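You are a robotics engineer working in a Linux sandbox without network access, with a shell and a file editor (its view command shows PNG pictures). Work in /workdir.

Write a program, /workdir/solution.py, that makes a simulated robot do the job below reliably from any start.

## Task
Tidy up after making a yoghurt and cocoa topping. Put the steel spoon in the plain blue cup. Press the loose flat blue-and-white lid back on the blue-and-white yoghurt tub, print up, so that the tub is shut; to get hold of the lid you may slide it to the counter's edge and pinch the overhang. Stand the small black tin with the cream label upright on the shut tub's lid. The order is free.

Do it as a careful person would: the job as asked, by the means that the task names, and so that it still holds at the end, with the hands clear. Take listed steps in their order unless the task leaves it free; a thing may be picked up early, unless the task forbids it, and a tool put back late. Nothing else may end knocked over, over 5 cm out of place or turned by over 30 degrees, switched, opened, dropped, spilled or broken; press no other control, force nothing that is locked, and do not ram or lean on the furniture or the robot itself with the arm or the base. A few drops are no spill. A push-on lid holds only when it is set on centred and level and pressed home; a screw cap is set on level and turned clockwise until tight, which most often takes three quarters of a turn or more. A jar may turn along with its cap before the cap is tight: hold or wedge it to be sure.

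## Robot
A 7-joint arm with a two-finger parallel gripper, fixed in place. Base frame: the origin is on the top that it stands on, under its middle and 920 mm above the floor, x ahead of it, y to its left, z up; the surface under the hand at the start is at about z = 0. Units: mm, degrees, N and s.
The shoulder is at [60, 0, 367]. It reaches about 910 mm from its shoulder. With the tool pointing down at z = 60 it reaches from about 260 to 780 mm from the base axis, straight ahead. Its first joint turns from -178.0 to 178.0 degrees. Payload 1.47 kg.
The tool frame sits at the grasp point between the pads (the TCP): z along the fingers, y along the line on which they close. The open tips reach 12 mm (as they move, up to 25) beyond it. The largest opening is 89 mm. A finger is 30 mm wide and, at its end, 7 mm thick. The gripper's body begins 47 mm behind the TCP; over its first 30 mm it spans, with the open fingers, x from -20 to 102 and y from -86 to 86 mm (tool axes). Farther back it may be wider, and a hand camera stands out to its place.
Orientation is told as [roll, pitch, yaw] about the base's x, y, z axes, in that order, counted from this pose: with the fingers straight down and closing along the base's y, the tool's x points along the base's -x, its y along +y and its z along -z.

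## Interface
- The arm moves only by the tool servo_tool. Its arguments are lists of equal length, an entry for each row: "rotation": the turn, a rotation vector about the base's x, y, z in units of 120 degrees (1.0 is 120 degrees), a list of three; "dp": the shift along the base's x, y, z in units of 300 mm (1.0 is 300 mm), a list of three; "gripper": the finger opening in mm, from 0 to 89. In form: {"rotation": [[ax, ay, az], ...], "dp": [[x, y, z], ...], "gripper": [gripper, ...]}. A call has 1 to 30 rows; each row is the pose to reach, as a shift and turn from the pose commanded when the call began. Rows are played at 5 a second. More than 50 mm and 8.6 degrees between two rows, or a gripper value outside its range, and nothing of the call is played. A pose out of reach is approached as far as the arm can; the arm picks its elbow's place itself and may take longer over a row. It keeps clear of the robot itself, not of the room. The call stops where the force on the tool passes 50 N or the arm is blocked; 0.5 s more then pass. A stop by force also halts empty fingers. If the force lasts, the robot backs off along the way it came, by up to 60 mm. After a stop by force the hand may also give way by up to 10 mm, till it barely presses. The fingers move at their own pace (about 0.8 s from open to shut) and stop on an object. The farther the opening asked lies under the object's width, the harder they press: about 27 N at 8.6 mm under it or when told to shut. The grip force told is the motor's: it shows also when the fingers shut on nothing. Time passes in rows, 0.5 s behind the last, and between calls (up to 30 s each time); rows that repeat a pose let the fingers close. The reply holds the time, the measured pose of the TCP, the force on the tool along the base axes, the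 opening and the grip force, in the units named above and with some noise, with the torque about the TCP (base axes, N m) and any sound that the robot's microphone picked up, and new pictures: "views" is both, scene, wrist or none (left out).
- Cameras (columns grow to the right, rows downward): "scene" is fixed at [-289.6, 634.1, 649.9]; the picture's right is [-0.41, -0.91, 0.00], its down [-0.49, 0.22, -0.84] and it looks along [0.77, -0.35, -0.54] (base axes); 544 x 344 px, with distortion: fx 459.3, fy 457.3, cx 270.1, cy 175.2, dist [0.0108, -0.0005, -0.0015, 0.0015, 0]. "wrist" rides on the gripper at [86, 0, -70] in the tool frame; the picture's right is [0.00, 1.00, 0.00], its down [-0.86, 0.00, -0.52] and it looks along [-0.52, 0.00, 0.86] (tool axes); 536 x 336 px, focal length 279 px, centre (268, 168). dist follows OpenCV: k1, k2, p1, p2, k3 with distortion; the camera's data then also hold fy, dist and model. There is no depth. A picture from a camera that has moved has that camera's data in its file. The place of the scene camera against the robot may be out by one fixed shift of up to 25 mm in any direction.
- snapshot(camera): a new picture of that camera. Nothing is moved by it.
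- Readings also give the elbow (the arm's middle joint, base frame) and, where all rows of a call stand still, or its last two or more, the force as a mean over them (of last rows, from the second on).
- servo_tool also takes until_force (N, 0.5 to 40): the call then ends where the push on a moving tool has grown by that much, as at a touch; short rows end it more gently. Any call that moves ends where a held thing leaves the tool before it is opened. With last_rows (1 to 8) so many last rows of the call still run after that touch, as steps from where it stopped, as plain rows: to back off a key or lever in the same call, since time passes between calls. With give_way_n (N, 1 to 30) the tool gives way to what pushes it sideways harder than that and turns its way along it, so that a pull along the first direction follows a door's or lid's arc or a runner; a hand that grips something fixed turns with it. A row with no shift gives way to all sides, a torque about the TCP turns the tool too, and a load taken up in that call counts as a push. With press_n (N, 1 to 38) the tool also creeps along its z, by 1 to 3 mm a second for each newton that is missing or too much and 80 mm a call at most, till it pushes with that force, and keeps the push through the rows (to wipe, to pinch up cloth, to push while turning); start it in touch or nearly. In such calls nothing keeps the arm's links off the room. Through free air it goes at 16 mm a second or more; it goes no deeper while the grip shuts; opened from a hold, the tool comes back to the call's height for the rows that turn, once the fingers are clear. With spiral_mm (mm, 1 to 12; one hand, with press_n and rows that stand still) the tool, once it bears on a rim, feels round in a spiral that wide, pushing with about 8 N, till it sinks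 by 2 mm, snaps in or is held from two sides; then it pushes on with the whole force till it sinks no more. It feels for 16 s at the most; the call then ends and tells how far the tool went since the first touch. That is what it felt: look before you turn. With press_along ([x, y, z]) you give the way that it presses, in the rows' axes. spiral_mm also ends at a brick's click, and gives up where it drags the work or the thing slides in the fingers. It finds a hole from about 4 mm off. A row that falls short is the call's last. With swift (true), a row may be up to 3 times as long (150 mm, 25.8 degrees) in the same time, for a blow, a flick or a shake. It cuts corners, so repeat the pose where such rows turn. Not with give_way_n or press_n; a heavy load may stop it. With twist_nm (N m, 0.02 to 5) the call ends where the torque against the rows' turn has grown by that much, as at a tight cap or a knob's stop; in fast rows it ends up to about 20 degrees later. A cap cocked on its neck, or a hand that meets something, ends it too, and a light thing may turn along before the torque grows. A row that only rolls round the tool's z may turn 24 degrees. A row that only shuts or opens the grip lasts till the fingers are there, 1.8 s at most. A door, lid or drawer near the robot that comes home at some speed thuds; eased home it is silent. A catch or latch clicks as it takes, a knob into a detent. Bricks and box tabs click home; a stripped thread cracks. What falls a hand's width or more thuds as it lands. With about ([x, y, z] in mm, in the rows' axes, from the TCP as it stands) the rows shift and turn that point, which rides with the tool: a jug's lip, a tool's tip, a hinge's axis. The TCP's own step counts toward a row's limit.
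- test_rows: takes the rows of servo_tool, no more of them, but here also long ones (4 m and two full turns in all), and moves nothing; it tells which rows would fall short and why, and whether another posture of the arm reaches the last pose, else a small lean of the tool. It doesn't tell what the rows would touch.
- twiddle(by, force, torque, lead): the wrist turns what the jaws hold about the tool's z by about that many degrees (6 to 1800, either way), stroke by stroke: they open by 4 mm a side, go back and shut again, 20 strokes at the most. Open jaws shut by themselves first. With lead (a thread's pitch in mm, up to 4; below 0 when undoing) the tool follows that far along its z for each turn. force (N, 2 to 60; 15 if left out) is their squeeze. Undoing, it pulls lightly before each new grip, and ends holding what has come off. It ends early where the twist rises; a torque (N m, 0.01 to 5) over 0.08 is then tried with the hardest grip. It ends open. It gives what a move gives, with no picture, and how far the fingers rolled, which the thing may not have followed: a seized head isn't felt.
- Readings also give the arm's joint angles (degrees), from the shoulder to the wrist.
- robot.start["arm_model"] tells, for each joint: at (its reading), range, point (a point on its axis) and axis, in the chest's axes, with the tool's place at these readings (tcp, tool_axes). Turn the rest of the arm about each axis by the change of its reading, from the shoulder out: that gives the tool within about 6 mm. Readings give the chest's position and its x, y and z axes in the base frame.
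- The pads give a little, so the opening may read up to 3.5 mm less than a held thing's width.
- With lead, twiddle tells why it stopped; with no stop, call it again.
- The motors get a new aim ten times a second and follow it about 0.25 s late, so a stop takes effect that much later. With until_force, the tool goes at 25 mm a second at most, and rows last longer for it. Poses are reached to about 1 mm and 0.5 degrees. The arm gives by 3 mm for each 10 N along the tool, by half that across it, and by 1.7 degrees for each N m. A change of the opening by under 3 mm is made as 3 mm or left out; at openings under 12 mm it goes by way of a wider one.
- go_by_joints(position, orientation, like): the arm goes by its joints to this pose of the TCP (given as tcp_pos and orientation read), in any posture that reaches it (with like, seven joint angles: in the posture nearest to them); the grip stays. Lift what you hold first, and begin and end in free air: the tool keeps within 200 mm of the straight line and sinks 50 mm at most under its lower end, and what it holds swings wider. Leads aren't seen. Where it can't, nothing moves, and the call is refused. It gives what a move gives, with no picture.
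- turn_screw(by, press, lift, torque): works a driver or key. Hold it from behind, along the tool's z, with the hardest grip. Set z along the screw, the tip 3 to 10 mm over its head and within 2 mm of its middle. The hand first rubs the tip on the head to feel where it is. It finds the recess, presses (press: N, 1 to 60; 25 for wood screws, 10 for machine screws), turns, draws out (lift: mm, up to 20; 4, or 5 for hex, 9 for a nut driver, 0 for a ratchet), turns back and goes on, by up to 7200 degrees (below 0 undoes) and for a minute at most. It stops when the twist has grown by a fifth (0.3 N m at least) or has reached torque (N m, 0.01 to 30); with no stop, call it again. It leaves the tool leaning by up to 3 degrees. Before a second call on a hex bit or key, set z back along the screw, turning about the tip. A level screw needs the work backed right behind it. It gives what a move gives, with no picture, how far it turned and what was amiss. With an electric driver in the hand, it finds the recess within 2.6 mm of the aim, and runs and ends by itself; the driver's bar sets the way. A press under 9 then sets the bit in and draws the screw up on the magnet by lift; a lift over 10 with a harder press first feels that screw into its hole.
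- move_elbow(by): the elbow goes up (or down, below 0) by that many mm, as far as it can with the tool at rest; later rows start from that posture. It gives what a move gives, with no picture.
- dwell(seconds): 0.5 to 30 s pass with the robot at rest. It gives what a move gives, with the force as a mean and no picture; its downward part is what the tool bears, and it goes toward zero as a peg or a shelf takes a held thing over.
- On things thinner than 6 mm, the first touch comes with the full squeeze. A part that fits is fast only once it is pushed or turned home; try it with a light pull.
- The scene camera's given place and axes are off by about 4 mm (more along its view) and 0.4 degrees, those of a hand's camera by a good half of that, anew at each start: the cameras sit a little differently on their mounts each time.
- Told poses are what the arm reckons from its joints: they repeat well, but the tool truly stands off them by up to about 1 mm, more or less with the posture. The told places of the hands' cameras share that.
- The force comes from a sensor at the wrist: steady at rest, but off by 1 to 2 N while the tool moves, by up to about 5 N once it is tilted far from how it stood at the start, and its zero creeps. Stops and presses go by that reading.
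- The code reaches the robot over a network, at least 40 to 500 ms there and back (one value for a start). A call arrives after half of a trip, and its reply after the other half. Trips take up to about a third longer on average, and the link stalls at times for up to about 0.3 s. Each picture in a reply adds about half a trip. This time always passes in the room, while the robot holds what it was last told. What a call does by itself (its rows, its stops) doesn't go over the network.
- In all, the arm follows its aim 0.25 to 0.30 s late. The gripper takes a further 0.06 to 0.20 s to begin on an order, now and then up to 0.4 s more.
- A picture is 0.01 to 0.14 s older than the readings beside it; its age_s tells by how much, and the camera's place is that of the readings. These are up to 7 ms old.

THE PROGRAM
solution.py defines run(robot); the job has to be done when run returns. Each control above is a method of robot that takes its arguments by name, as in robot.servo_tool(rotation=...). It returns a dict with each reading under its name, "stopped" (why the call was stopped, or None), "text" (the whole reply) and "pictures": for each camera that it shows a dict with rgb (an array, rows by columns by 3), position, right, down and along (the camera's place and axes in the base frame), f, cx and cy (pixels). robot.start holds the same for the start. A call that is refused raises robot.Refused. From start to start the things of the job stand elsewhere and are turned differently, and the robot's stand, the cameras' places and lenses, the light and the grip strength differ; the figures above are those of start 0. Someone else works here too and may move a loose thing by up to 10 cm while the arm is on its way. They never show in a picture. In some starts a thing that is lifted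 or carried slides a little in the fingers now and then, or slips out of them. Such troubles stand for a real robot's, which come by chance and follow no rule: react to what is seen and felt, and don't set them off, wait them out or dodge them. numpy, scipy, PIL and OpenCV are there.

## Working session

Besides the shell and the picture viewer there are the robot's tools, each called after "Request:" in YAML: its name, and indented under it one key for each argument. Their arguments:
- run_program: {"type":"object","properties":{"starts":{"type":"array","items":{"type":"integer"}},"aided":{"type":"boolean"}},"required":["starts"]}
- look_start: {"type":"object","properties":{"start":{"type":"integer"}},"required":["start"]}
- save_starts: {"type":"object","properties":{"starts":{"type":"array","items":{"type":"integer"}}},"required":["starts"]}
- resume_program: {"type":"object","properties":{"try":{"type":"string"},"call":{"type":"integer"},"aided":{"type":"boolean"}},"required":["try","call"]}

Start 0 reads:
t: 0.0
tcp_pos: [431.6, 314.8, 356.0]
orientation: [0.1, -0.1, 0.1]
ft_force: [0.0, 0.0, 0.0]
wrist_torque: [0.0, 0.0, 0.0]
gripper_width: 88.8
finger_force: 0.0
joint angles: [34.2, 2.2, 6.3, 109.6, -0.3, 68.1, -139.6]
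elbow: [109.1, 40.0, 658.0]
chest position: [0.0, 0.1, 367.1]
chest axes: [[1.0, -0.0002, 0.0], [0.0002, 1.0, 0.0], [0.0, 0.0, 1.0]]
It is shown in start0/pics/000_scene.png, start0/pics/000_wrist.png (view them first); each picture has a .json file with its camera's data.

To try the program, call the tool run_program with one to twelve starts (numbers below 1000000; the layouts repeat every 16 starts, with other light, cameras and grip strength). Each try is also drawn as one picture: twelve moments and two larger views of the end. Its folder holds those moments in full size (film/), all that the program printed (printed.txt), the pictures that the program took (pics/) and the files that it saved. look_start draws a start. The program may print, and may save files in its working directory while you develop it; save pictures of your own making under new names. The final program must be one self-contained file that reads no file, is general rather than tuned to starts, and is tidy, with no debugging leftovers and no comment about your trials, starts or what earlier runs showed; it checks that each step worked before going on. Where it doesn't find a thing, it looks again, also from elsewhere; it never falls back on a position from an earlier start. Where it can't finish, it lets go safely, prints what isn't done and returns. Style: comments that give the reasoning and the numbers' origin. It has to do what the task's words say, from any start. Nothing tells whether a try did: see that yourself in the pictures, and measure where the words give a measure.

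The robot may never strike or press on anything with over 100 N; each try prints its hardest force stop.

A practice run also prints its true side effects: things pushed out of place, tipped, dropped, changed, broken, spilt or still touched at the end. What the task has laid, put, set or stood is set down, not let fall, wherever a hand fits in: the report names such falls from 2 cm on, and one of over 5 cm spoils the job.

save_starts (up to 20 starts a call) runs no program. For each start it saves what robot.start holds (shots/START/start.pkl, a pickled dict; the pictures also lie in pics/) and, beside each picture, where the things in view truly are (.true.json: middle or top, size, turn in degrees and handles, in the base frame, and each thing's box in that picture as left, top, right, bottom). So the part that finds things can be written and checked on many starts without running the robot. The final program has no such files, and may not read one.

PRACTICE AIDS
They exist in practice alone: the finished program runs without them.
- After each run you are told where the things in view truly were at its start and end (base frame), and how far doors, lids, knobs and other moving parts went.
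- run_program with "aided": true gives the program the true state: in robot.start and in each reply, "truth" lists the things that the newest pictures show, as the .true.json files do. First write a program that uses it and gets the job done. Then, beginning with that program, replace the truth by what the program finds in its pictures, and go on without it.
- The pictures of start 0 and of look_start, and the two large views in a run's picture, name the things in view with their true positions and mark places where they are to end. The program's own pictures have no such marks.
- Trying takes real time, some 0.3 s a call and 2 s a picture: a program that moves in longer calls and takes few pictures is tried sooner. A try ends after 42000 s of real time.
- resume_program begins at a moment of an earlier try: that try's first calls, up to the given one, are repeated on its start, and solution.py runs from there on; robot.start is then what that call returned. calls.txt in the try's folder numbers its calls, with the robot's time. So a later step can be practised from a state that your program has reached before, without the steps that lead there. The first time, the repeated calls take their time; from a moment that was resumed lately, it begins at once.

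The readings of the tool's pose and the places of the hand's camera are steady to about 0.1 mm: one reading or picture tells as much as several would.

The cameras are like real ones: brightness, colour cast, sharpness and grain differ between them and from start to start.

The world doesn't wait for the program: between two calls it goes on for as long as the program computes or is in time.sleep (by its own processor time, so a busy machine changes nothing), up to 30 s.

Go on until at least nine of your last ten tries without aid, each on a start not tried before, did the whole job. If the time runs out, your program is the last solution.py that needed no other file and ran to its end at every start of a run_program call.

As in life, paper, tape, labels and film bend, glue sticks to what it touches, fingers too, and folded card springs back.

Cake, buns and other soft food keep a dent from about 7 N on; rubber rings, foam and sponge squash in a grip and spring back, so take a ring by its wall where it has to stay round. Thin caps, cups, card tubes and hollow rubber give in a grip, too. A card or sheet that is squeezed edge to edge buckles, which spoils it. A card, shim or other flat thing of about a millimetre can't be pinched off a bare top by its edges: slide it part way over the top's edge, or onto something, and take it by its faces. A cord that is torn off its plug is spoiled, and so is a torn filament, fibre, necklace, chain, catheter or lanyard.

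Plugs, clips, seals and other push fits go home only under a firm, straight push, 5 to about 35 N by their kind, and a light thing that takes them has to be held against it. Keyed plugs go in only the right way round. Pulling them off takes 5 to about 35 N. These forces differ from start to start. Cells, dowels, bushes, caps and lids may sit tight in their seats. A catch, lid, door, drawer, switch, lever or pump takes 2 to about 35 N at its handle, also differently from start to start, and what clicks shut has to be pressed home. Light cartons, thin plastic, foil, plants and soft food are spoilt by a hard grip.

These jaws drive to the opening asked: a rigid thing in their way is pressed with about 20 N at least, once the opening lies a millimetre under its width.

```bash
cd /workdir; ls -laR . | head -50; cat start0/pics/*.json; nproc; free -g; python3 -c "import cv2, scipy, numpy; print(cv2.__version__, scipy.__version__, numpy.__version__)"
```

```text
.:
total 16
drwxr-xr-x  4 agent agent 4096 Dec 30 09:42 .
drwxr-xr-x 22 root  root  4096 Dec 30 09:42 ..
drwxr-xr-x  2 agent agent 4096 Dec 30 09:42 pics
drwxr-xr-x  3 agent agent 4096 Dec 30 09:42 start0

./pics:
total 8
drwxr-xr-x 2 agent agent 4096 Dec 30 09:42 .
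drwxr-xr-x 4 agent agent 4096 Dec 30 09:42 ..

./start0:
total 12
drwxr-xr-x 3 agent agent 4096 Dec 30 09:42 .
drwxr-xr-x 4 agent agent 4096 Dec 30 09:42 ..
drwxr-xr-x 2 agent agent 4096 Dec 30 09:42 pics

./start0/pics:
total 540
drwxr-xr-x 2 agent agent   4096 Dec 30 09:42 .
drwxr-xr-x 3 agent agent   4096 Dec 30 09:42 ..
-rw-r--r-- 1 agent agent    276 Jan  1  1970 000_scene.json
-rw-r--r-- 1 agent agent 241349 Jan  1  1970 000_scene.png
-rw-r--r-- 1 agent agent    193 Jan  1  1970 000_wrist.json
-rw-r--r-- 1 agent agent 292408 Jan  1  1970 000_wrist.png
{"position": [-289.6, 634.1, 649.9], "right": [-0.4121, -0.9111, 0.0], "down": [-0.4933, 0.2231, -0.8408], "along": [0.7661, -0.3465, -0.5414], "f": 459.3, "cx": 270.1, "cy": 175.2, "fy": 457.3, "dist": [0.0108, -0.0005, -0.0015, 0.0015, 0], "model": "radial", "age_s": 0.111}{"position": [346.3, 314.5, 425.8], "right": [-0.0019, 1.0, -0.0004], "down": [0.8547, 0.0017, 0.5191], "along": [0.5191, 0.0006, -0.8547], "f": 279.3, "cx": 268.0, "cy": 168.0, "age_s": 0.112}2
               total        used        free      shared  buff/cache   available
Mem:               3           0           3           0           0           3
Swap:              0           0           0
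4.12.0 1.16.1 2.3.5
```

View /workdir/start0/pics/000_scene.png

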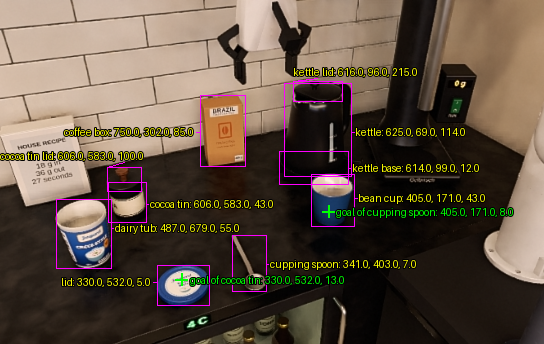

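View /workdir/start0/pics/000_wrist.png

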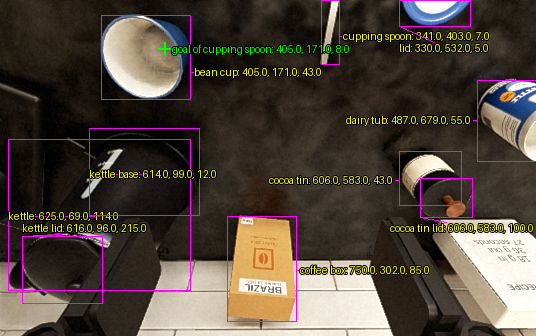

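Request:
save_starts:
  starts: [0,1,2,3,4,5,6,7,8,9,10,11,12,13,14,15]

```text
shots/0: start.pkl, pics/000_scene.true.json, pics/000_wrist.true.json
shots/1: start.pkl, pics/000_scene.true.json, pics/000_wrist.true.json
shots/2: start.pkl, pics/000_scene.true.json, pics/000_wrist.true.json
shots/3: start.pkl, pics/000_scene.true.json, pics/000_wrist.true.json
shots/4: start.pkl, pics/000_scene.true.json, pics/000_wrist.true.json
shots/5: start.pkl, pics/000_scene.true.json, pics/000_wrist.true.json
shots/6: start.pkl, pics/000_scene.true.json, pics/000_wrist.true.json
shots/7: start.pkl, pics/000_scene.true.json, pics/000_wrist.true.json
shots/8: start.pkl, pics/000_scene.true.json, pics/000_wrist.true.json
shots/9: start.pkl, pics/000_scene.true.json, pics/000_wrist.true.json
shots/10: start.pkl, pics/000_scene.true.json, pics/000_wrist.true.json
shots/11: start.pkl, pics/000_scene.true.json, pics/000_wrist.true.json
shots/12: start.pkl, pics/000_scene.true.json, pics/000_wrist.true.json
shots/13: start.pkl, pics/000_scene.true.json, pics/000_wrist.true.json
shots/14: start.pkl, pics/000_scene.true.json, pics/000_wrist.true.json
shots/15: start.pkl, pics/000_scene.true.json, pics/000_wrist.true.json
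```

```bash
cd /workdir; ls -R shots/0; cat shots/0/pics/000_scene.true.json; echo; python3 -c "
import pickle
s=pickle.load(open('shots/0/start.pkl','rb'))
for k,v in s.items():
    if k=='pictures':
        for c,p in v.items(): print(c,{a:(b if a!='rgb' else b.shape) for a,b in p.items()})
    else: print(k,v)
"
```

```text
shots/0:
pics
start.pkl

shots/0/pics:
000_scene.json
000_scene.png
000_scene.true.json
000_wrist.json
000_wrist.png
000_wrist.true.json
{"time_s": 0.0, "things": [{"name": "cupping spoon", "centre": [341.0, 403.0, 7.0], "size": [172.0, 36.0, 15.0], "yaw": 175.0, "tilt": 0, "foot_top_z": [-1.0, 15.0], "box": [232, 235, 266, 291]}, {"name": "bean cup", "centre": [405.0, 171.0, 43.0], "size": [92.0, 88.0, 85.0], "yaw": 25.0, "tilt": 0, "foot_top_z": [0.0, 85.0], "box": [311, 174, 354, 226]}, {"name": "dairy tub", "centre": [487.0, 679.0, 55.0], "size": [90.0, 90.0, 109.0], "yaw": -76.0, "tilt": 0, "foot_top_z": [0.0, 109.0], "box": [56, 199, 111, 268]}, {"name": "cocoa tin", "centre": [606.0, 583.0, 43.0], "size": [70.0, 70.0, 85.0], "yaw": 169.0, "tilt": 0, "foot_top_z": [0.0, 85.0], "box": [108, 182, 146, 222]}, {"name": "lid", "centre": [330.0, 532.0, 5.0], "size": [98.0, 98.0, 10.0], "yaw": -90.0, "tilt": 0, "foot_top_z": [0.0, 10.0], "box": [157, 265, 209, 305]}, {"name": "kettle lid", "centre": [616.0, 96.0, 215.0], "handles": [[610.0, 111.0, 238.0]], "moves": "turns", "axis": [0.94, 0.34, 0.0], "pivot": [635.0, 41.0, 215.0], "now": -0.0, "shut_open": [0.0, 82.0], "box": [293, 81, 342, 101]}, {"name": "kettle", "centre": [625.0, 69.0, 114.0], "size": [219.0, 156.0, 196.0], "yaw": -70.0, "tilt": 0, "foot_top_z": [16.0, 212.0], "handles": [[657.0, -19.0, 129.0]], "box": [284, 83, 351, 176]}, {"name": "cocoa tin lid", "centre": [606.0, 583.0, 100.0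], "size": [74.0, 74.0, 30.0], "yaw": 169.0, "tilt": 0, "foot_top_z": [85.0, 115.0], "box": [107, 167, 141, 191]}, {"name": "coffee box", "centre": [750.0, 302.0, 85.0], "size": [100.0, 62.0, 170.0], "yaw": -98.0, "tilt": 0, "foot_top_z": [0.0, 170.0], "box": [200, 95, 245, 166]}, {"name": "kettle base", "centre": [614.0, 99.0, 12.0], "size": [179.0, 179.0, 23.0], "yaw": -70.0, "tilt": 0, "foot_top_z": [0.0, 23.0], "box": [279, 151, 348, 184]}]}
stopped None
text t: 0.0
tcp_pos: [431.6, 314.8, 356.0]
orientation: [0.1, -0.1, 0.1]
ft_force: [0.0, 0.0, 0.0]
wrist_torque: [0.0, 0.0, 0.0]
gripper_width: 88.8
finger_force: 0.0
joint angles: [34.2, 2.2, 6.3, 109.6, -0.3, 68.1, -139.6]
elbow: [109.1, 40.0, 658.0]
chest position: [0.0, 0.1, 367.1]
chest axes: [[1.0, -0.0002, 0.0], [0.0002, 1.0, 0.0], [0.0, 0.0, 1.0]]
t 0.0
tcp_pos [431.6, 314.8, 356.0]
orientation [0.1, -0.1, 0.1]
ft_force [0.0, 0.0, 0.0]
wrist_torque [0.0, 0.0, 0.0]
gripper_width 88.8
finger_force 0.0
joint angles [34.2, 2.2, 6.3, 109.6, -0.3, 68.1, -139.6]
elbow [109.1, 40.0, 658.0]
chest position [0.0, 0.1, 367.1]
chest axes [[1.0, -0.0002, 0.0], [0.0002, 1.0, 0.0], [0.0, 0.0, 1.0]]
scene {'position': array([-289.6,  634.1,  649.9]), 'right': array([-0.4121, -0.9111,  0.    ]), 'down': array([-0.4933,  0.2231, -0.8408]), 'along': array([ 0.7661, -0.3465, -0.5414]), 'f': 459.3, 'cx': 270.1, 'cy': 175.2, 'fy': 457.3, 'dist': array([ 0.0108, -0.0005, -0.0015,  0.0015,  0.    ]), 'model': 'radial', 'age_s': 0.111, 'rgb': (344, 544, 3)}
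wrist {'position': array([346.3, 314.5, 425.8]), 'right': array([-1.9e-03,  1.0e+00, -4.0e-04]), 'down': array([0.8547, 0.0017, 0.5191]), 'along': array([ 5.191e-01,  6.000e-04, -8.547e-01]), 'f': 279.3, 'cx': 268.0, 'cy': 168.0, 'age_s': 0.112, 'rgb': (336, 536, 3)}
arm_model {'at': [34.16, 2.2, 6.27, 109.58, -0.3, 68.1, -139.61], 'range': [[-175.0, 175.0], [-116.0, 118.0], [-175.0, 175.0], [-3.0, 181.0], [-175.0, 175.0], [-95.0, 178.0], [-175.0, 175.0]], 'point': [[60.0, 0.0, 0.0], [60.0, 0.0, 0.0], [69.3, 6.3, 292.8], [109.2, 40.3, 290.8], [373.1, 265.4, 235.8], [373.1, 265.4, 235.8], [431.1, 314.9, 139.0]], 'axis': [[0.0, 0.0, 1.0], [-0.5614, 0.8275, 0.0], [0.0317, 0.0215, 0.9993], [-0.6484, 0.7613, 0.0042], [0.706, 0.6033, -0.3708], [-0.6498, 0.7601, -0.0006], [0.0021, 0.001, -1.0]], 'slides': [False, False, False, False, False, False, False], 'tcp': [431.4, 315.0, -10.8], 'tool_axes': [[-1.0, -0.0025, -0.0021], [-0.0025, 1.0, 0.001], [0.0021, 0.001, -1.0]]}
```

```bash
cd /workdir; cat > mont.py <<'E'
import sys, pickle, numpy as np
from PIL import Image, ImageDraw
def mont(ims, cols, out, scale=1):
    w=max(i.width for i in ims); h=max(i.height for i in ims)
    rows=(len(ims)+cols-1)//cols
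    M=Image.new('RGB',(w*cols,h*rows))
    for k,i in enumerate(ims): M.paste(i,((k%cols)*w,(k//cols)*h))
    if scale!=1: M=M.resize((int(M.width*scale),int(M.height*scale)),Image.LANCZOS)
    M.save(out)
if __name__=='__main__':
  for cam in ['scene','wrist']:
    ims=[]
    for s in range(16):
        st=pickle.load(open(f'shots/{s}/start.pkl','rb'))
        im=Image.fromarray(st['pictures'][cam]['rgb']); ImageDraw.Draw(im).text((4,4),str(s),fill=(255,255,0)); ims.append(im)
    mont(ims[:9],3,f'/tmp/{cam}A.png'); mont(ims[9:],3,f'/tmp/{cam}B.png')
E
python3 mont.py; python3 -c "
import json,pickle
for s in range(16):
    st=pickle.load(open(f'shots/{s}/start.pkl','rb'))
    T={}
    for c in ['scene','wrist']:
        for t in json.load(open(f'shots/{s}/pics/000_{c}.true.json'))['things']: T[t['name']]=t
    print(s, st['tcp_pos'], st['orientation'], st['pictures']['scene']['position'], st['pictures']['scene']['rgb'].shape, st['pictures']['wrist']['f'])
    for n,t in sorted(T.items()):
        if n in('kettle lid','kettle base'): continue
        print('    ',n,t['centre'],t.get('size'),t.get('yaw'))
"
```

```text
0 [431.6, 314.8, 356.0] [0.1, -0.1, 0.1] [-289.6  634.1  649.9] (344, 544, 3) 279.3
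     bean cup [405.0, 171.0, 43.0] [92.0, 88.0, 85.0] 25.0
     cocoa tin [606.0, 583.0, 43.0] [70.0, 70.0, 85.0] 169.0
     cocoa tin lid [606.0, 583.0, 100.0] [74.0, 74.0, 30.0] 169.0
     coffee box [750.0, 302.0, 85.0] [100.0, 62.0, 170.0] -98.0
     cupping spoon [341.0, 403.0, 7.0] [172.0, 36.0, 15.0] 175.0
     dairy tub [487.0, 679.0, 55.0] [90.0, 90.0, 109.0] -76.0
     kettle [625.0, 69.0, 114.0] [219.0, 156.0, 196.0] -70.0
     lid [330.0, 532.0, 5.0] [98.0, 98.0, 10.0] -90.0
1 [465.9, 260.8, 297.2] [0.0, 0.0, 0.0] [  68.6 -632.2  555.6] (344, 544, 3) 279.3
     bean cup [612.0, 502.0, 43.0] [92.0, 88.0, 85.0] 25.0
     cocoa tin [750.0, 419.0, 43.0] [70.0, 70.0, 85.0] 58.0
     cocoa tin lid [750.0, 419.0, 100.0] [74.0, 74.0, 30.0] 58.0
     coffee box [750.0, 303.0, 85.0] [100.0, 62.0, 170.0] -98.0
     cupping spoon [422.0, 371.0, 7.0] [172.0, 36.0, 15.0] 27.0
     dairy tub [470.0, 505.0, 55.0] [90.0, 90.0, 109.0] 0.0
     kettle [625.0, 70.0, 114.0] [219.0, 156.0, 196.0] -70.0
     kettle switch [542.0, 15.0, 38.0] None None
     lid [330.0, 533.0, 5.0] [98.0, 98.0, 10.0] -90.0
2 [461.1, -42.5, 319.3] [0.0, 0.0, 0.0] [916.5 143.1 654.8] (344, 544, 3) 279.3
     bean cup [468.0, -614.0, 43.0] [92.0, 88.0, 85.0] -89.0
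     cocoa tin [617.0, -615.0, 43.0] [70.0, 70.0, 85.0] 76.0
     cupping spoon [446.0, -320.0, 7.0] [172.0, 36.0, 15.0] -39.0
     dairy tub [731.0, -475.0, 55.0] [90.0, 90.0, 109.0] -176.0
     lid [637.0, -330.0, 5.0] [98.0, 98.0, 10.0] 180.0
3 [365.6, 386.8, 335.1] [0.0, 0.0, 0.0] [824.8 329.6 982. ] (344, 544, 3) 279.3
     bean cup [595.0, -63.0, 43.0] [92.0, 88.0, 85.0] -137.0
     cocoa tin [890.0, -137.0, 43.0] [70.0, 70.0, 85.0] -85.0
     cupping spoon [511.0, 55.0, 7.0] [172.0, 36.0, 15.0] -117.0
     dairy tub [820.0, 217.0, 55.0] [90.0, 90.0, 109.0] 178.0
     lid [629.0, 162.0, 5.0] [98.0, 98.0, 10.0] -135.0
4 [-28.8, 430.6, 403.3] [-0.1, 0.1, -0.3] [ 56.9 243.5 958.9] (344, 544, 3) 279.3
     bean cup [596.0, 342.0, 43.0] [92.0, 88.0, 85.0] -89.0
     cocoa tin [518.0, 468.0, 43.0] [70.0, 70.0, 85.0] 2.0
     cupping spoon [329.0, 372.0, 7.0] [172.0, 36.0, 15.0] -141.0
     dairy tub [479.0, 636.0, 55.0] [90.0, 90.0, 109.0] -52.0
     lid [330.0, 538.0, 5.0] [98.0, 98.0, 10.0] -90.0
5 [191.4, 365.7, 312.2] [0.1, 0.0, 0.0] [ 427.   281.2 1025.1] (344, 544, 3) 279.3
     bean cup [403.0, 343.0, 43.0] [92.0, 88.0, 85.0] 121.0
     cocoa tin [722.0, 450.0, 43.0] [70.0, 70.0, 85.0] -55.0
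     cupping spoon [548.0, 468.0, 7.0] [172.0, 36.0, 15.0] 175.0
     dairy tub [438.0, 698.0, 55.0] [90.0, 90.0, 109.0] 127.0
     lid [330.0, 541.0, 5.0] [98.0, 98.0, 10.0] -90.0
6 [2.1, 382.8, 369.9] [-0.1, -0.1, 0.0] [255.5 526.8 999.8] (344, 544, 3) 279.3
     bean cup [455.0, 466.0, 43.0] [92.0, 88.0, 85.0] -175.0
     cocoa tin [580.0, 424.0, 43.0] [70.0, 70.0, 85.0] 10.0
     cupping spoon [318.0, 356.0, 7.0] [172.0, 36.0, 15.0] 86.0
     dairy tub [430.0, 741.0, 55.0] [90.0, 90.0, 109.0] 41.0
     lid [330.0, 533.0, 5.0] [98.0, 98.0, 10.0] -90.0
7 [378.7, 376.8, 366.9] [0.0, 0.0, 0.0] [ 472.4  609.3 1040.1] (344, 544, 3) 279.3
     bean cup [538.0, 403.0, 43.0] [92.0, 88.0, 85.0] 143.0
     cocoa tin [786.0, 419.0, 43.0] [70.0, 70.0, 85.0] -160.0
     cupping spoon [370.0, 331.0, 7.0] [172.0, 36.0, 15.0] -90.0
     dairy tub [421.0, 656.0, 55.0] [90.0, 90.0, 109.0] -129.0
     lid [330.0, 471.0, 5.0] [98.0, 98.0, 10.0] -90.0
8 [407.2, -138.5, 355.6] [-0.1, 0.0, 0.0] [ 533.2  157.9 1015.7] (344, 544, 3) 279.3
     bean cup [709.0, 38.0, 43.0] [92.0, 88.0, 85.0] 33.0
     cocoa tin [919.0, -11.0, 43.0] [70.0, 70.0, 85.0] 106.0
     cupping spoon [518.0, 91.0, 7.0] [172.0, 36.0, 15.0] 92.0
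     dairy tub [812.0, 307.0, 55.0] [90.0, 90.0, 109.0] 68.0
     kettle [562.0, -322.0, 114.0] [219.0, 156.0, 196.0] -115.0
     kettle switch [464.0, -303.0, 38.0] None None
     lid [680.0, 214.0, 5.0] [98.0, 98.0, 10.0] -135.0
9 [383.4, 179.4, 307.2] [0.0, 0.0, 0.1] [558.3  68.  986.2] (344, 544, 3) 279.3
     bean cup [690.0, -188.0, 43.0] [92.0, 88.0, 85.0] -3.0
     cocoa tin [890.0, -107.0, 43.0] [70.0, 70.0, 85.0] -44.0
     cupping spoon [513.0, -1.0, 7.0] [172.0, 36.0, 15.0] 3.0
     dairy tub [738.0, 272.0, 55.0] [90.0, 90.0, 109.0] 55.0
     lid [635.0, 168.0, 5.0] [98.0, 98.0, 10.0] -135.0
10 [464.3, -218.5, 381.8] [0.0, 0.1, -0.1] [629.8 284.1 906. ] (344, 544, 3) 279.3
     bean cup [710.0, -52.0, 43.0] [92.0, 88.0, 85.0] -24.0
     cocoa tin [903.0, -39.0, 43.0] [70.0, 70.0, 85.0] -64.0
     cupping spoon [561.0, 21.0, 7.0] [172.0, 36.0, 15.0] 79.0
     dairy tub [825.0, 117.0, 55.0] [90.0, 90.0, 109.0] -174.0
     kettle [569.0, -374.0, 114.0] [219.0, 156.0, 196.0] -115.0
     kettle switch [471.0, -355.0, 38.0] None None
     lid [687.0, 161.0, 5.0] [98.0, 98.0, 10.0] -135.0
11 [386.6, -338.5, 353.0] [0.0, 0.0, 0.0] [ 319.9 -144.1 1029.8] (344, 544, 3) 279.3
     bean cup [814.0, 36.0, 43.0] [92.0, 88.0, 85.0] -8.0
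     cocoa tin [460.0, 217.0, 43.0] [70.0, 70.0, 85.0] 22.0
     cupping spoon [567.0, -30.0, 7.0] [172.0, 36.0, 15.0] 0.0
     dairy tub [355.0, 74.0, 55.0] [90.0, 90.0, 109.0] -173.0
     lid [427.0, -70.0, 5.0] [98.0, 98.0, 10.0] 0.0
12 [371.4, -383.5, 301.6] [0.0, 0.0, 0.1] [ 275.3 -560.2 1277.2] (344, 544, 3) 279.3
     bean cup [499.0, -252.0, 43.0] [92.0, 88.0, 85.0] -80.0
     cocoa tin [480.0, -2.0, 43.0] [70.0, 70.0, 85.0] 103.0
     cocoa tin lid [480.0, -2.0, 100.0] [74.0, 74.0, 30.0] 103.0
     coffee box [695.0, -200.0, 85.0] [100.0, 62.0, 170.0] -53.0
     cupping spoon [351.0, -428.0, 7.0] [172.0, 36.0, 15.0] 90.0
     dairy tub [190.0, -195.0, 55.0] [90.0, 90.0, 109.0] 121.0
     lid [235.0, -334.0, 5.0] [98.0, 98.0, 10.0] -45.0
13 [10.8, 367.8, 322.6] [0.0, 0.0, 0.0] [ 395.4  354.4 1046.1] (344, 544, 3) 279.3
     bean cup [547.0, 359.0, 43.0] [92.0, 88.0, 85.0] -133.0
     cocoa tin [747.0, 431.0, 43.0] [70.0, 70.0, 85.0] 138.0
     cupping spoon [370.0, 329.0, 7.0] [172.0, 36.0, 15.0] -90.0
     dairy tub [448.0, 657.0, 55.0] [90.0, 90.0, 109.0] 69.0
     lid [330.0, 469.0, 5.0] [98.0, 98.0, 10.0] -90.0
14 [370.1, 127.2, 376.1] [0.1, 0.1, 0.0] [925.4  70.9 964.4] (344, 544, 3) 279.3
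     bean cup [776.0, 46.0, 43.0] [92.0, 88.0, 85.0] 51.0
     cocoa tin [728.0, -163.0, 43.0] [70.0, 70.0, 85.0] -25.0
     cupping spoon [611.0, 34.0, 7.0] [172.0, 36.0, 15.0] 55.0
     dairy tub [837.0, 262.0, 55.0] [90.0, 90.0, 109.0] 136.0
     lid [696.0, 229.0, 5.0] [98.0, 98.0, 10.0] -135.0
15 [343.7, 131.2, 406.9] [0.1, 0.0, 0.1] [716.1 147.8 988. ] (344, 544, 3) 279.3
     bean cup [678.0, -122.0, 43.0] [92.0, 88.0, 85.0] 30.0
     cocoa tin [866.0, -172.0, 43.0] [70.0, 70.0, 85.0] 124.0
     cupping spoon [536.0, 33.0, 7.0] [172.0, 36.0, 15.0] 140.0
     dairy tub [689.0, 77.0, 55.0] [90.0, 90.0, 109.0] 145.0
     lid [637.0, 212.0, 5.0] [98.0, 98.0, 10.0] -135.0
```

View /tmp/sceneA.png

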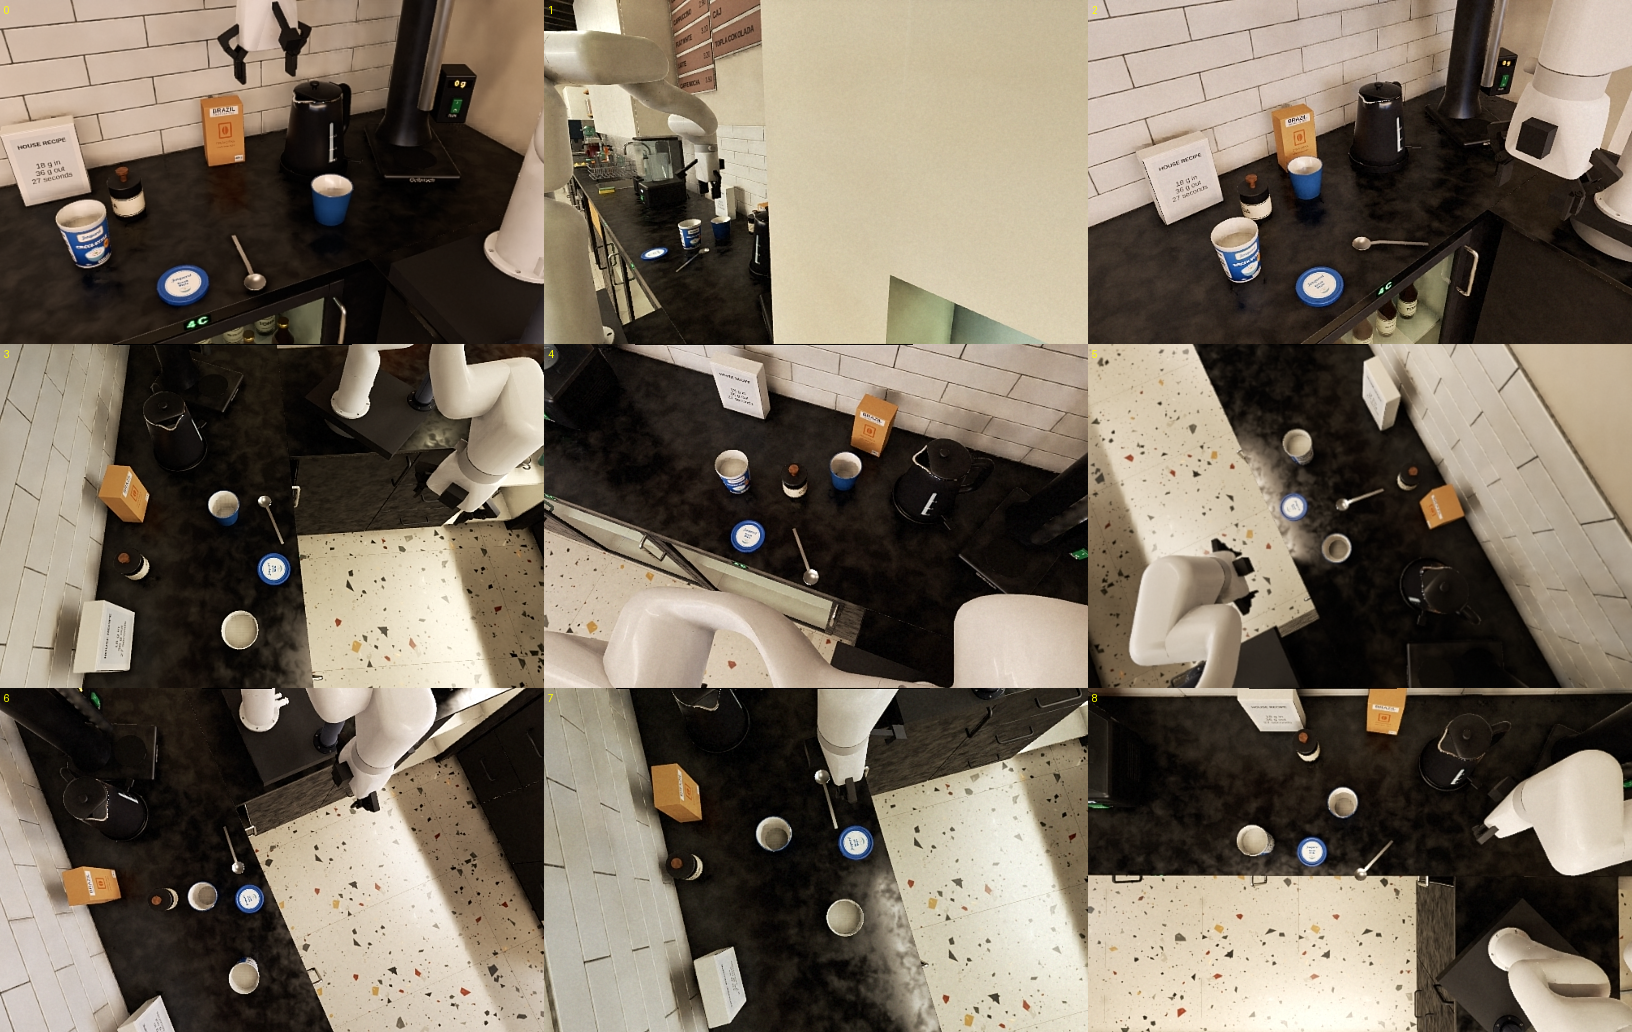

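View /tmp/sceneB.png

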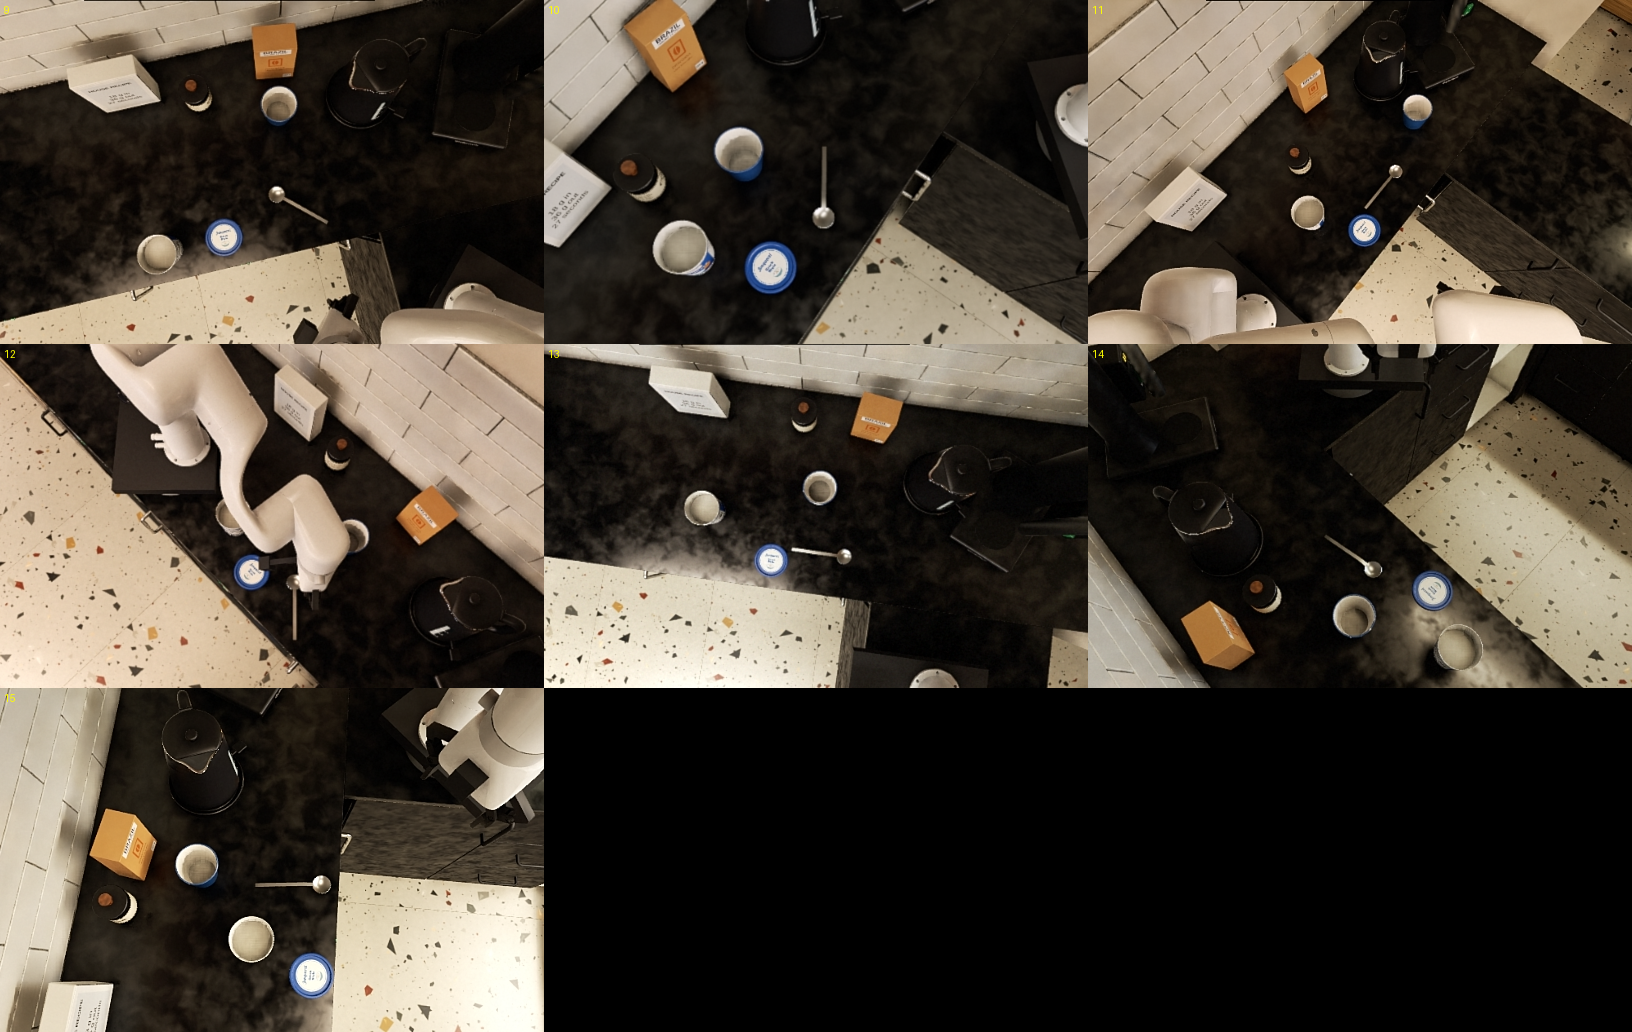

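View /tmp/wristA.png

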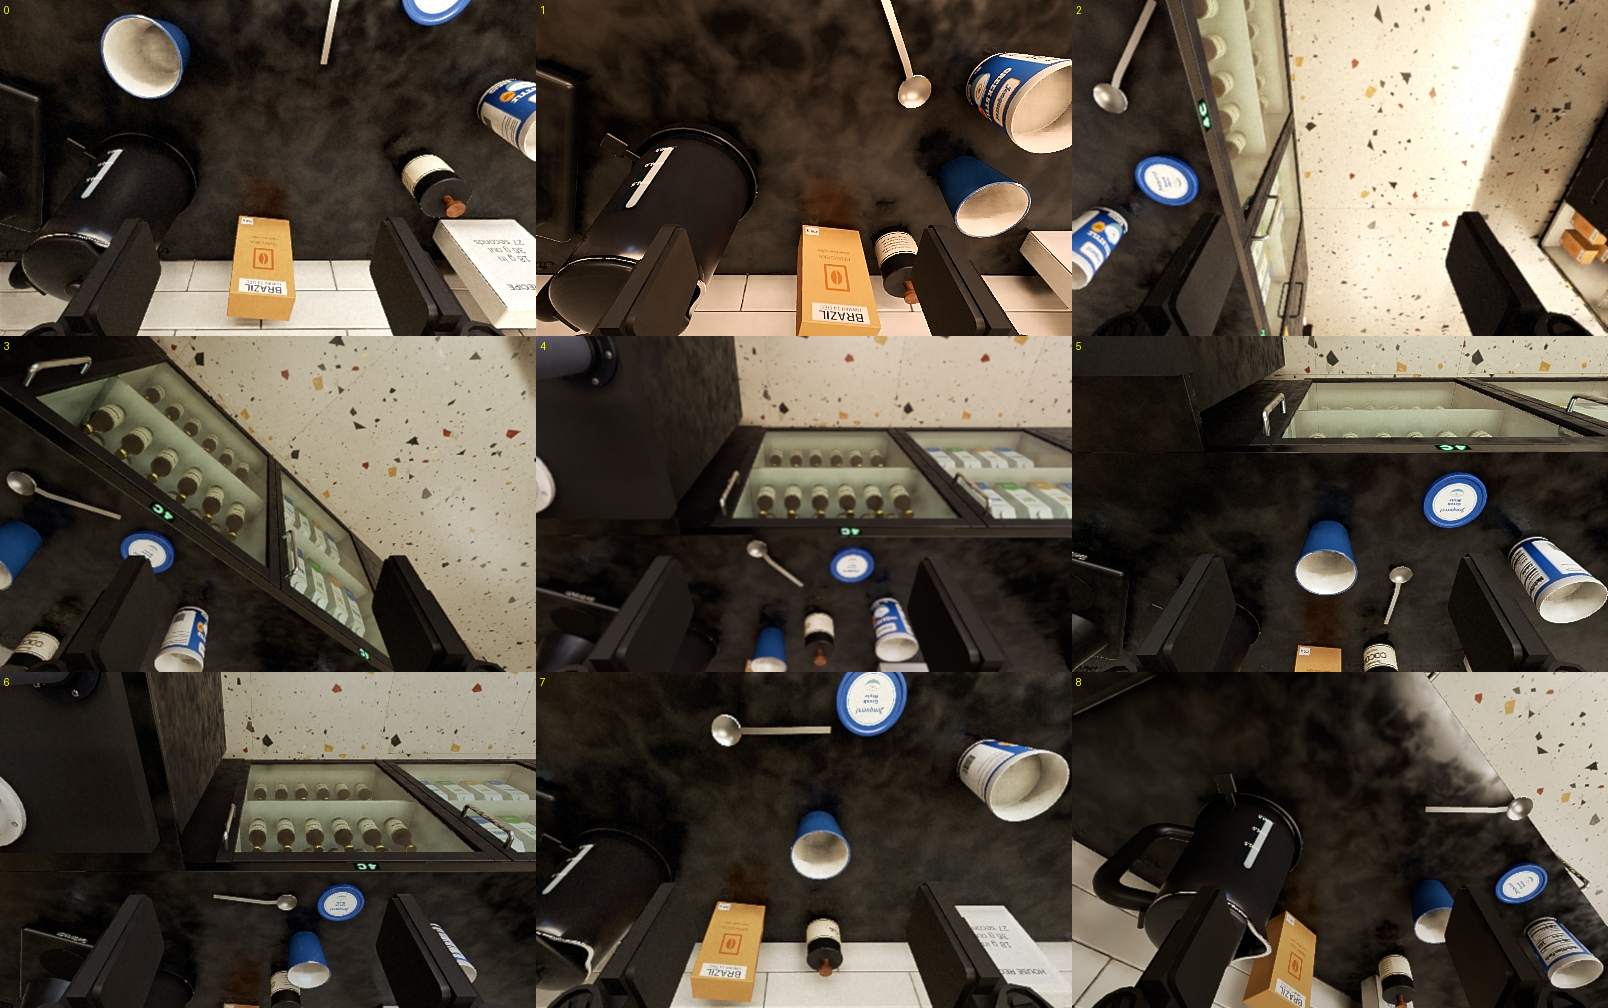

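```bash
cd /workdir; python3 -c "
from PIL import Image
import pickle
ims=[]
def crop(s,c,b,k):
    im=Image.fromarray(pickle.load(open(f'shots/{s}/start.pkl','rb'))['pictures'][c]['rgb']).crop(b)
    return im.resize((im.width*k,im.height*k),Image.BICUBIC)
from mont import mont
mont([crop(0,'scene',(40,150,280,320),3),crop(10,'scene',(60,120,300,300),3),crop(2,'scene',(100,140,350,320),3),crop(0,'scene',(180,0,400,170),3)],2,'/tmp/a.png')
"
```

```text
(no output)
```

View /tmp/a.png

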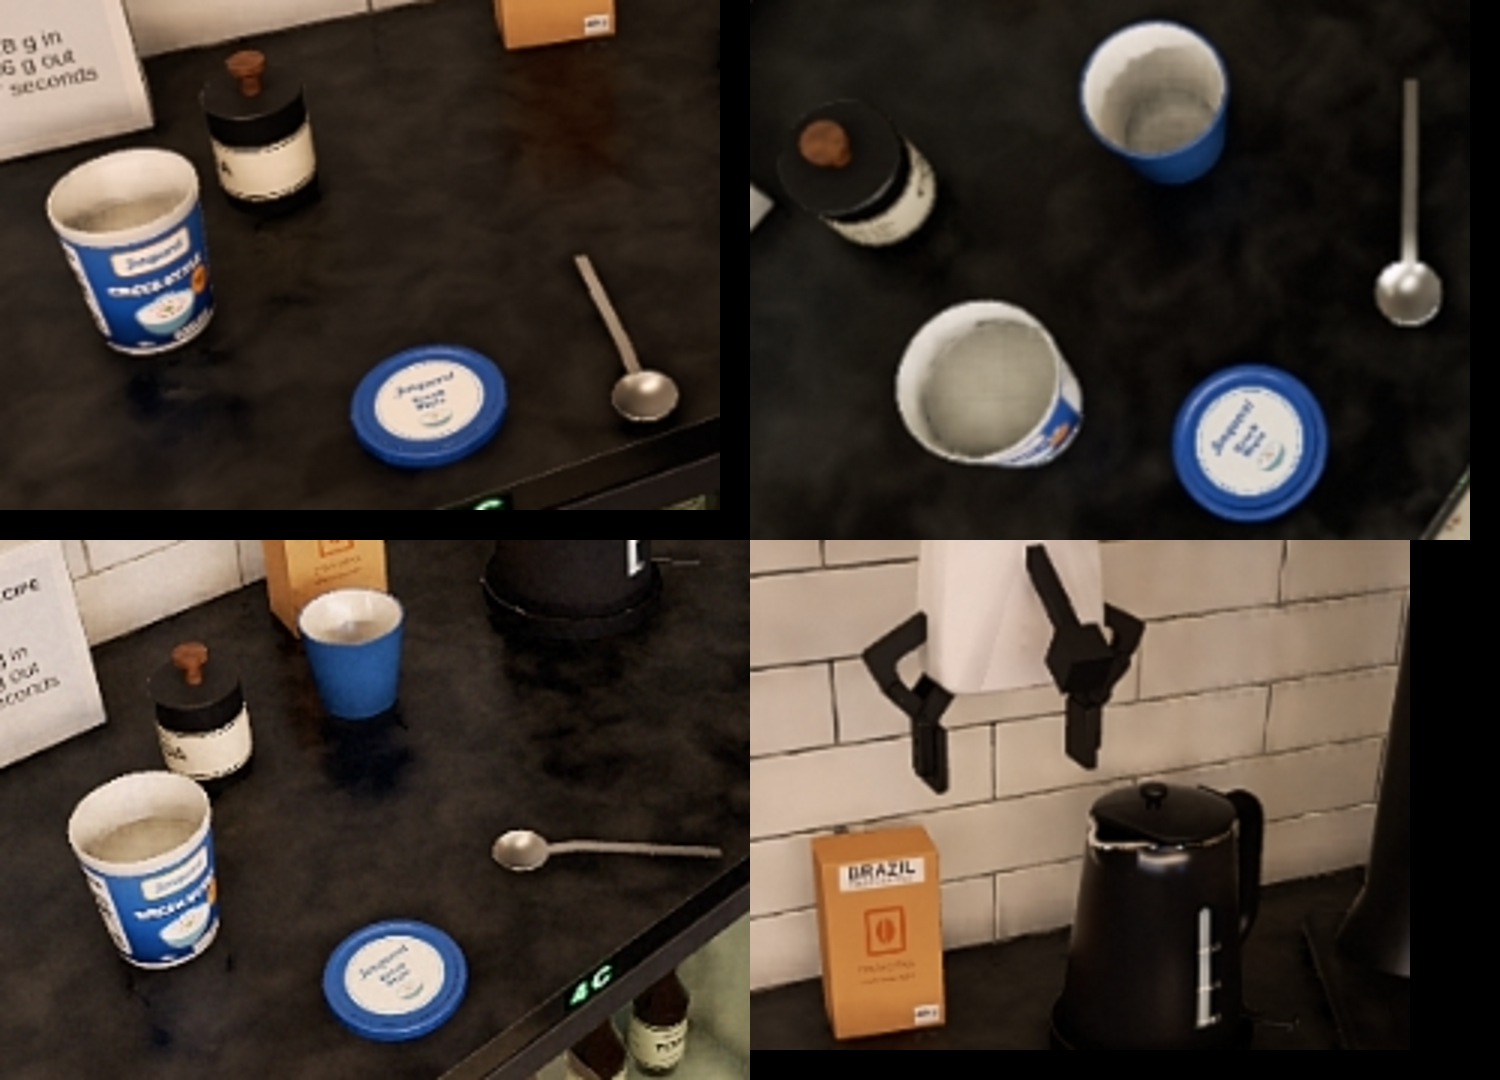

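```bash
cd /workdir; python3 -c "
import pickle,numpy as np
for s in range(16):
    st=pickle.load(open(f'shots/{s}/start.pkl','rb'))
    m=st['arm_model']
    print(s, st['chest position'], st['chest axes'][0], st['chest axes'][2], m['point'][0], st['joint angles'], [st['pictures'][c]['f'] for c in ('scene','wrist')], st['pictures']['scene'].get('dist'))
"
```

```text
0 [0.0, 0.1, 367.1] [1.0, -0.0002, 0.0] [0.0, 0.0, 1.0] [60.0, 0.0, 0.0] [34.2, 2.2, 6.3, 109.6, -0.3, 68.1, -139.6] [459.3, 279.3] [ 0.0108 -0.0005 -0.0015  0.0015  0.    ]
1 [0.1, 0.0, 366.9] [1.0, -0.0002, 0.0] [0.0, 0.0, 1.0] [60.0, 0.0, 0.0] [16.3, 4.3, 16.8, 117.1, -1.4, 58.8, -146.2] [255.4, 279.3] [ 0.0108 -0.0005 -0.0015  0.0015  0.    ]
2 [0.1, 0.1, 367.0] [1.0, -0.0004, 0.0] [0.0, 0.0, 1.0] [60.0, 0.0, 0.0] [82.8, 59.4, -112.2, 126.4, 52.9, 87.7, 131.0] [401.7, 279.3] [ 0.0108 -0.0005 -0.0015  0.0015  0.    ]
3 [0.0, 0.1, 367.1] [1.0, 0.0002, 0.0] [0.0, 0.0, 1.0] [60.0, 0.0, 0.0] [46.2, 4.1, 5.6, 110.7, -0.5, 65.1, -128.0] [337.9, 279.3] [ 0.0108 -0.0005 -0.0015  0.0015  0.    ]
4 [-0.1, -0.1, 367.0] [1.0, -0.0002, 0.0] [0.0, 0.0, 1.0] [60.0, 0.0, 0.0] [95.8, -7.6, 5.4, 112.6, 0.8, 75.1, -78.7] [362.3, 279.3] [ 0.0108 -0.0005 -0.0015  0.0015  0.    ]
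5 [0.1, 0.1, 367.0] [1.0, 0.0, 0.0] [0.0, 0.0, 1.0] [60.0, 0.0, 0.0] [64.3, -14.7, 5.6, 134.7, 1.6, 59.8, -111.1] [297.3, 279.3] [ 0.0108 -0.0005 -0.0015  0.0015  0.    ]
6 [-0.0, 0.0, 366.9] [1.0, -0.0002, 0.0] [0.0, 0.0, 1.0] [60.0, 0.0, 0.0] [83.5, -17.8, 13.5, 127.4, 4.2, 70.0, -85.1] [292.2, 279.3] [ 0.0108 -0.0005 -0.0015  0.0015  0.    ]
7 [0.1, 0.1, 367.1] [1.0, -0.0002, 0.0] [0.0, 0.0, 1.0] [60.0, 0.0, 0.0] [42.8, 3.3, 7.3, 106.5, -0.5, 70.2, -129.9] [377.6, 279.3] [ 0.0108 -0.0005 -0.0015  0.0015  0.    ]
8 [0.1, 0.1, 367.2] [1.0, 0.0002, 0.0] [0.0, 0.0, 1.0] [60.0, 0.0, 0.0] [-43.2, -20.8, 19.0, 131.7, 7.1, 68.1, 152.0] [311.5, 279.3] [ 0.0108 -0.0005 -0.0015  0.0015  0.    ]
9 [-0.0, -0.1, 366.9] [1.0, 0.0002, 0.0] [0.0, 0.0, 1.0] [60.0, 0.0, 0.0] [58.4, -20.3, -27.3, 138.4, -10.5, 60.2, -142.2] [370.7, 279.3] [ 0.0108 -0.0005 -0.0015  0.0015  0.    ]
10 [0.0, -0.1, 367.0] [1.0, 0.0002, 0.0] [0.0, 0.0, 1.0] [60.0, 0.0, 0.0] [-32.3, -3.5, 3.8, 111.8, 0.2, 71.8, 151.5] [466.4, 279.3] [ 0.0108 -0.0005 -0.0015  0.0015  0.    ]
11 [0.2, 0.1, 366.9] [1.0, 0.0, 0.0] [0.0, 0.0, 1.0] [60.0, 0.0, 0.0] [-46.4, -0.8, 0.4, 113.5, 0.0, 67.3, 134.0] [340.2, 279.3] [ 0.0108 -0.0005 -0.0015  0.0015  0.    ]
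12 [-0.1, -0.1, 367.0] [1.0, 0.0, 0.0] [0.0, 0.0, 1.0] [60.0, 0.0, 0.0] [-49.3, 6.0, -1.6, 114.1, 0.2, 60.0, 128.9] [466.4, 279.3] [ 0.0108 -0.0005 -0.0015  0.0015  0.    ]
13 [-0.0, -0.0, 367.0] [1.0, -0.0002, 0.0] [0.0, 0.0, 1.0] [60.0, 0.0, 0.0] [88.3, -18.8, 8.6, 136.5, 3.1, 62.2, -85.0] [360.3, 279.3] [ 0.0108 -0.0005 -0.0015  0.0015  0.    ]
14 [-0.0, 0.1, 366.9] [1.0, 0.0002, 0.0] [0.0, 0.0, 1.0] [60.0, 0.0, 0.0] [68.1, -36.1, -36.2, 134.2, -20.8, 77.1, -137.7] [402.5, 279.3] [ 0.0108 -0.0005 -0.0015  0.0015  0.    ]
15 [0.1, -0.1, 367.0] [1.0, 0.0002, 0.0] [0.0, 0.0, 1.0] [60.0, 0.0, 0.0] [63.7, -38.7, -28.4, 133.0, -17.4, 82.4, -137.0] [433.2, 279.3] [ 0.0108 -0.0005 -0.0015  0.0015  0.    ]
```

```bash
cd /workdir; mkdir -p dev; cat > dev/base0.py <<'E'
import numpy as np, cv2, pickle, time
from scipy.spatial.transform import Rotation as Rot
R0=np.diag([-1.,1.,-1.])
def R_of(o): return Rot.from_euler('xyz',o,degrees=True).as_matrix()@R0
def ori_of(R): return Rot.from_matrix(R@R0).as_euler('xyz',degrees=True)
def unit(v): v=np.asarray(v,float); return v/np.linalg.norm(v)
def tool(az,tilt):
    "fingers lean tilt deg from straight down towards azimuth az; camera on the az/upper side"
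    a,t=np.radians(az),np.radians(tilt)
    d=np.array([np.cos(a),np.sin(a),0]); up=np.array([0,0,1.])
    z=np.sin(t)*d-np.cos(t)*up; x=np.cos(t)*d+np.sin(t)*up
    return np.column_stack([x,np.cross(z,x),z])
class Arm:
    def __init__(s,robot):
        s.r=robot; s.last=robot.start; s.p=np.array(s.last['tcp_pos']); s.R=R_of(s.last['orientation']); s.g=min(89,s.last['gripper_width']); s.n=0; s.log=[]
    def sync(s): s.p=np.array(s.last['tcp_pos']); s.R=R_of(s.last['orientation'])
    def show(s,tag=''):
        l=s.last; print(tag,'t',l['t'],l['tcp_pos'],l['orientation'],'F',l['ft_force'],'w',l['gripper_width'],l['finger_force'],'stop',l['stopped'],'q',l.get('joint angles'))
    def move(s,p=None,R=None,g=None,step=40,astep=7.5,hold=0,**kw):
        p=s.p if p is None else np.asarray(p,float); R=s.R if R is None else R
        if g is not None: s.g=g
        rv=Rot.from_matrix(R@s.R.T).as_rotvec(); d=p-s.p
        n=int(max(1,np.ceil(np.linalg.norm(d)/step),np.ceil(np.degrees(np.linalg.norm(rv))/astep)))
        fr=[(i+1)/n for i in range(n)]+[1]*hold; f0=0
        while fr:
            c,fr=fr[:30],fr[30:]
            s.last=s.r.servo_tool(rotation=[list(np.degrees(rv)*(f-f0)/120) for f in c],dp=[list(d*(f-f0)/300) for f in c],gripper=[s.g]*len(c),**kw)
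            f0=c[-1]
            if s.last['stopped']: s.sync(); return s.last
        s.p,s.R=p,R
        if 'press_n' in kw: s.sync()
        return s.last
    def joints(s,p,R,like=None):
        kw={} if like is None else {'like':list(like)}
        s.last=s.r.go_by_joints(position=list(map(float,p)),orientation=list(map(float,ori_of(R))),**kw); s.sync(); return s.last
    def snap(s,cam='wrist',tag=''):
        r=s.r.snapshot(camera=cam); s.log.append((tag,cam,r)); pickle.dump(s.log,open('log.pkl','wb')); return r
def truth(r,name):
    t=r['truth']
    if isinstance(t,dict): t=t.get('things',t)
    for x in t:
        if x['name']==name: return x
E
cat dev/base0.py > solution.py; cat >> solution.py <<'E'
def run(robot):
    a=Arm(robot)
    print(type(robot.start['truth']), str(robot.start['truth'])[:300])
    L=np.array(truth(robot.start,'lid')['centre'])
    az=np.degrees(np.arctan2(L[1],L[0]))
    a.joints([400,400,300],tool(45,30)); a.show('a'); print(a.last['text'])
    r=a.snap(); print(r.keys(), r['text'])
    a.move([L[0],L[1],120],tool(az,30)); a.show(); a.snap()
    a.move([L[0],L[1],50],tool(az,0)); a.show(); a.snap()
    # finger tip extension
    P=np.array([450,500,40.])
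    for g in (89,70,45,20,0):
        a.move(P,tool(az,0),g=g,hold=5); 
        a.move([P[0],P[1],-5],step=5,until_force=3); a.show('touch %d'%g); print(a.last['text'] if g==89 else '')
        a.move(P)
    a.snap()
    a.move([300,532,150],tool(0,0),g=89)
    a.move([200,532,150],tool(0,60))
    a.move([225,532,30],tool(0,90)); a.show(); a.snap(); a.snap('scene')
    a.move([225,532,-30],tool(0,110)); a.show(); a.snap()
    a.move([225,532,200],tool(0,60))
    a.move([520,560,80],tool(15,70)); a.show(); a.snap(); a.snap('scene')
E
```

```text
(no output)
```

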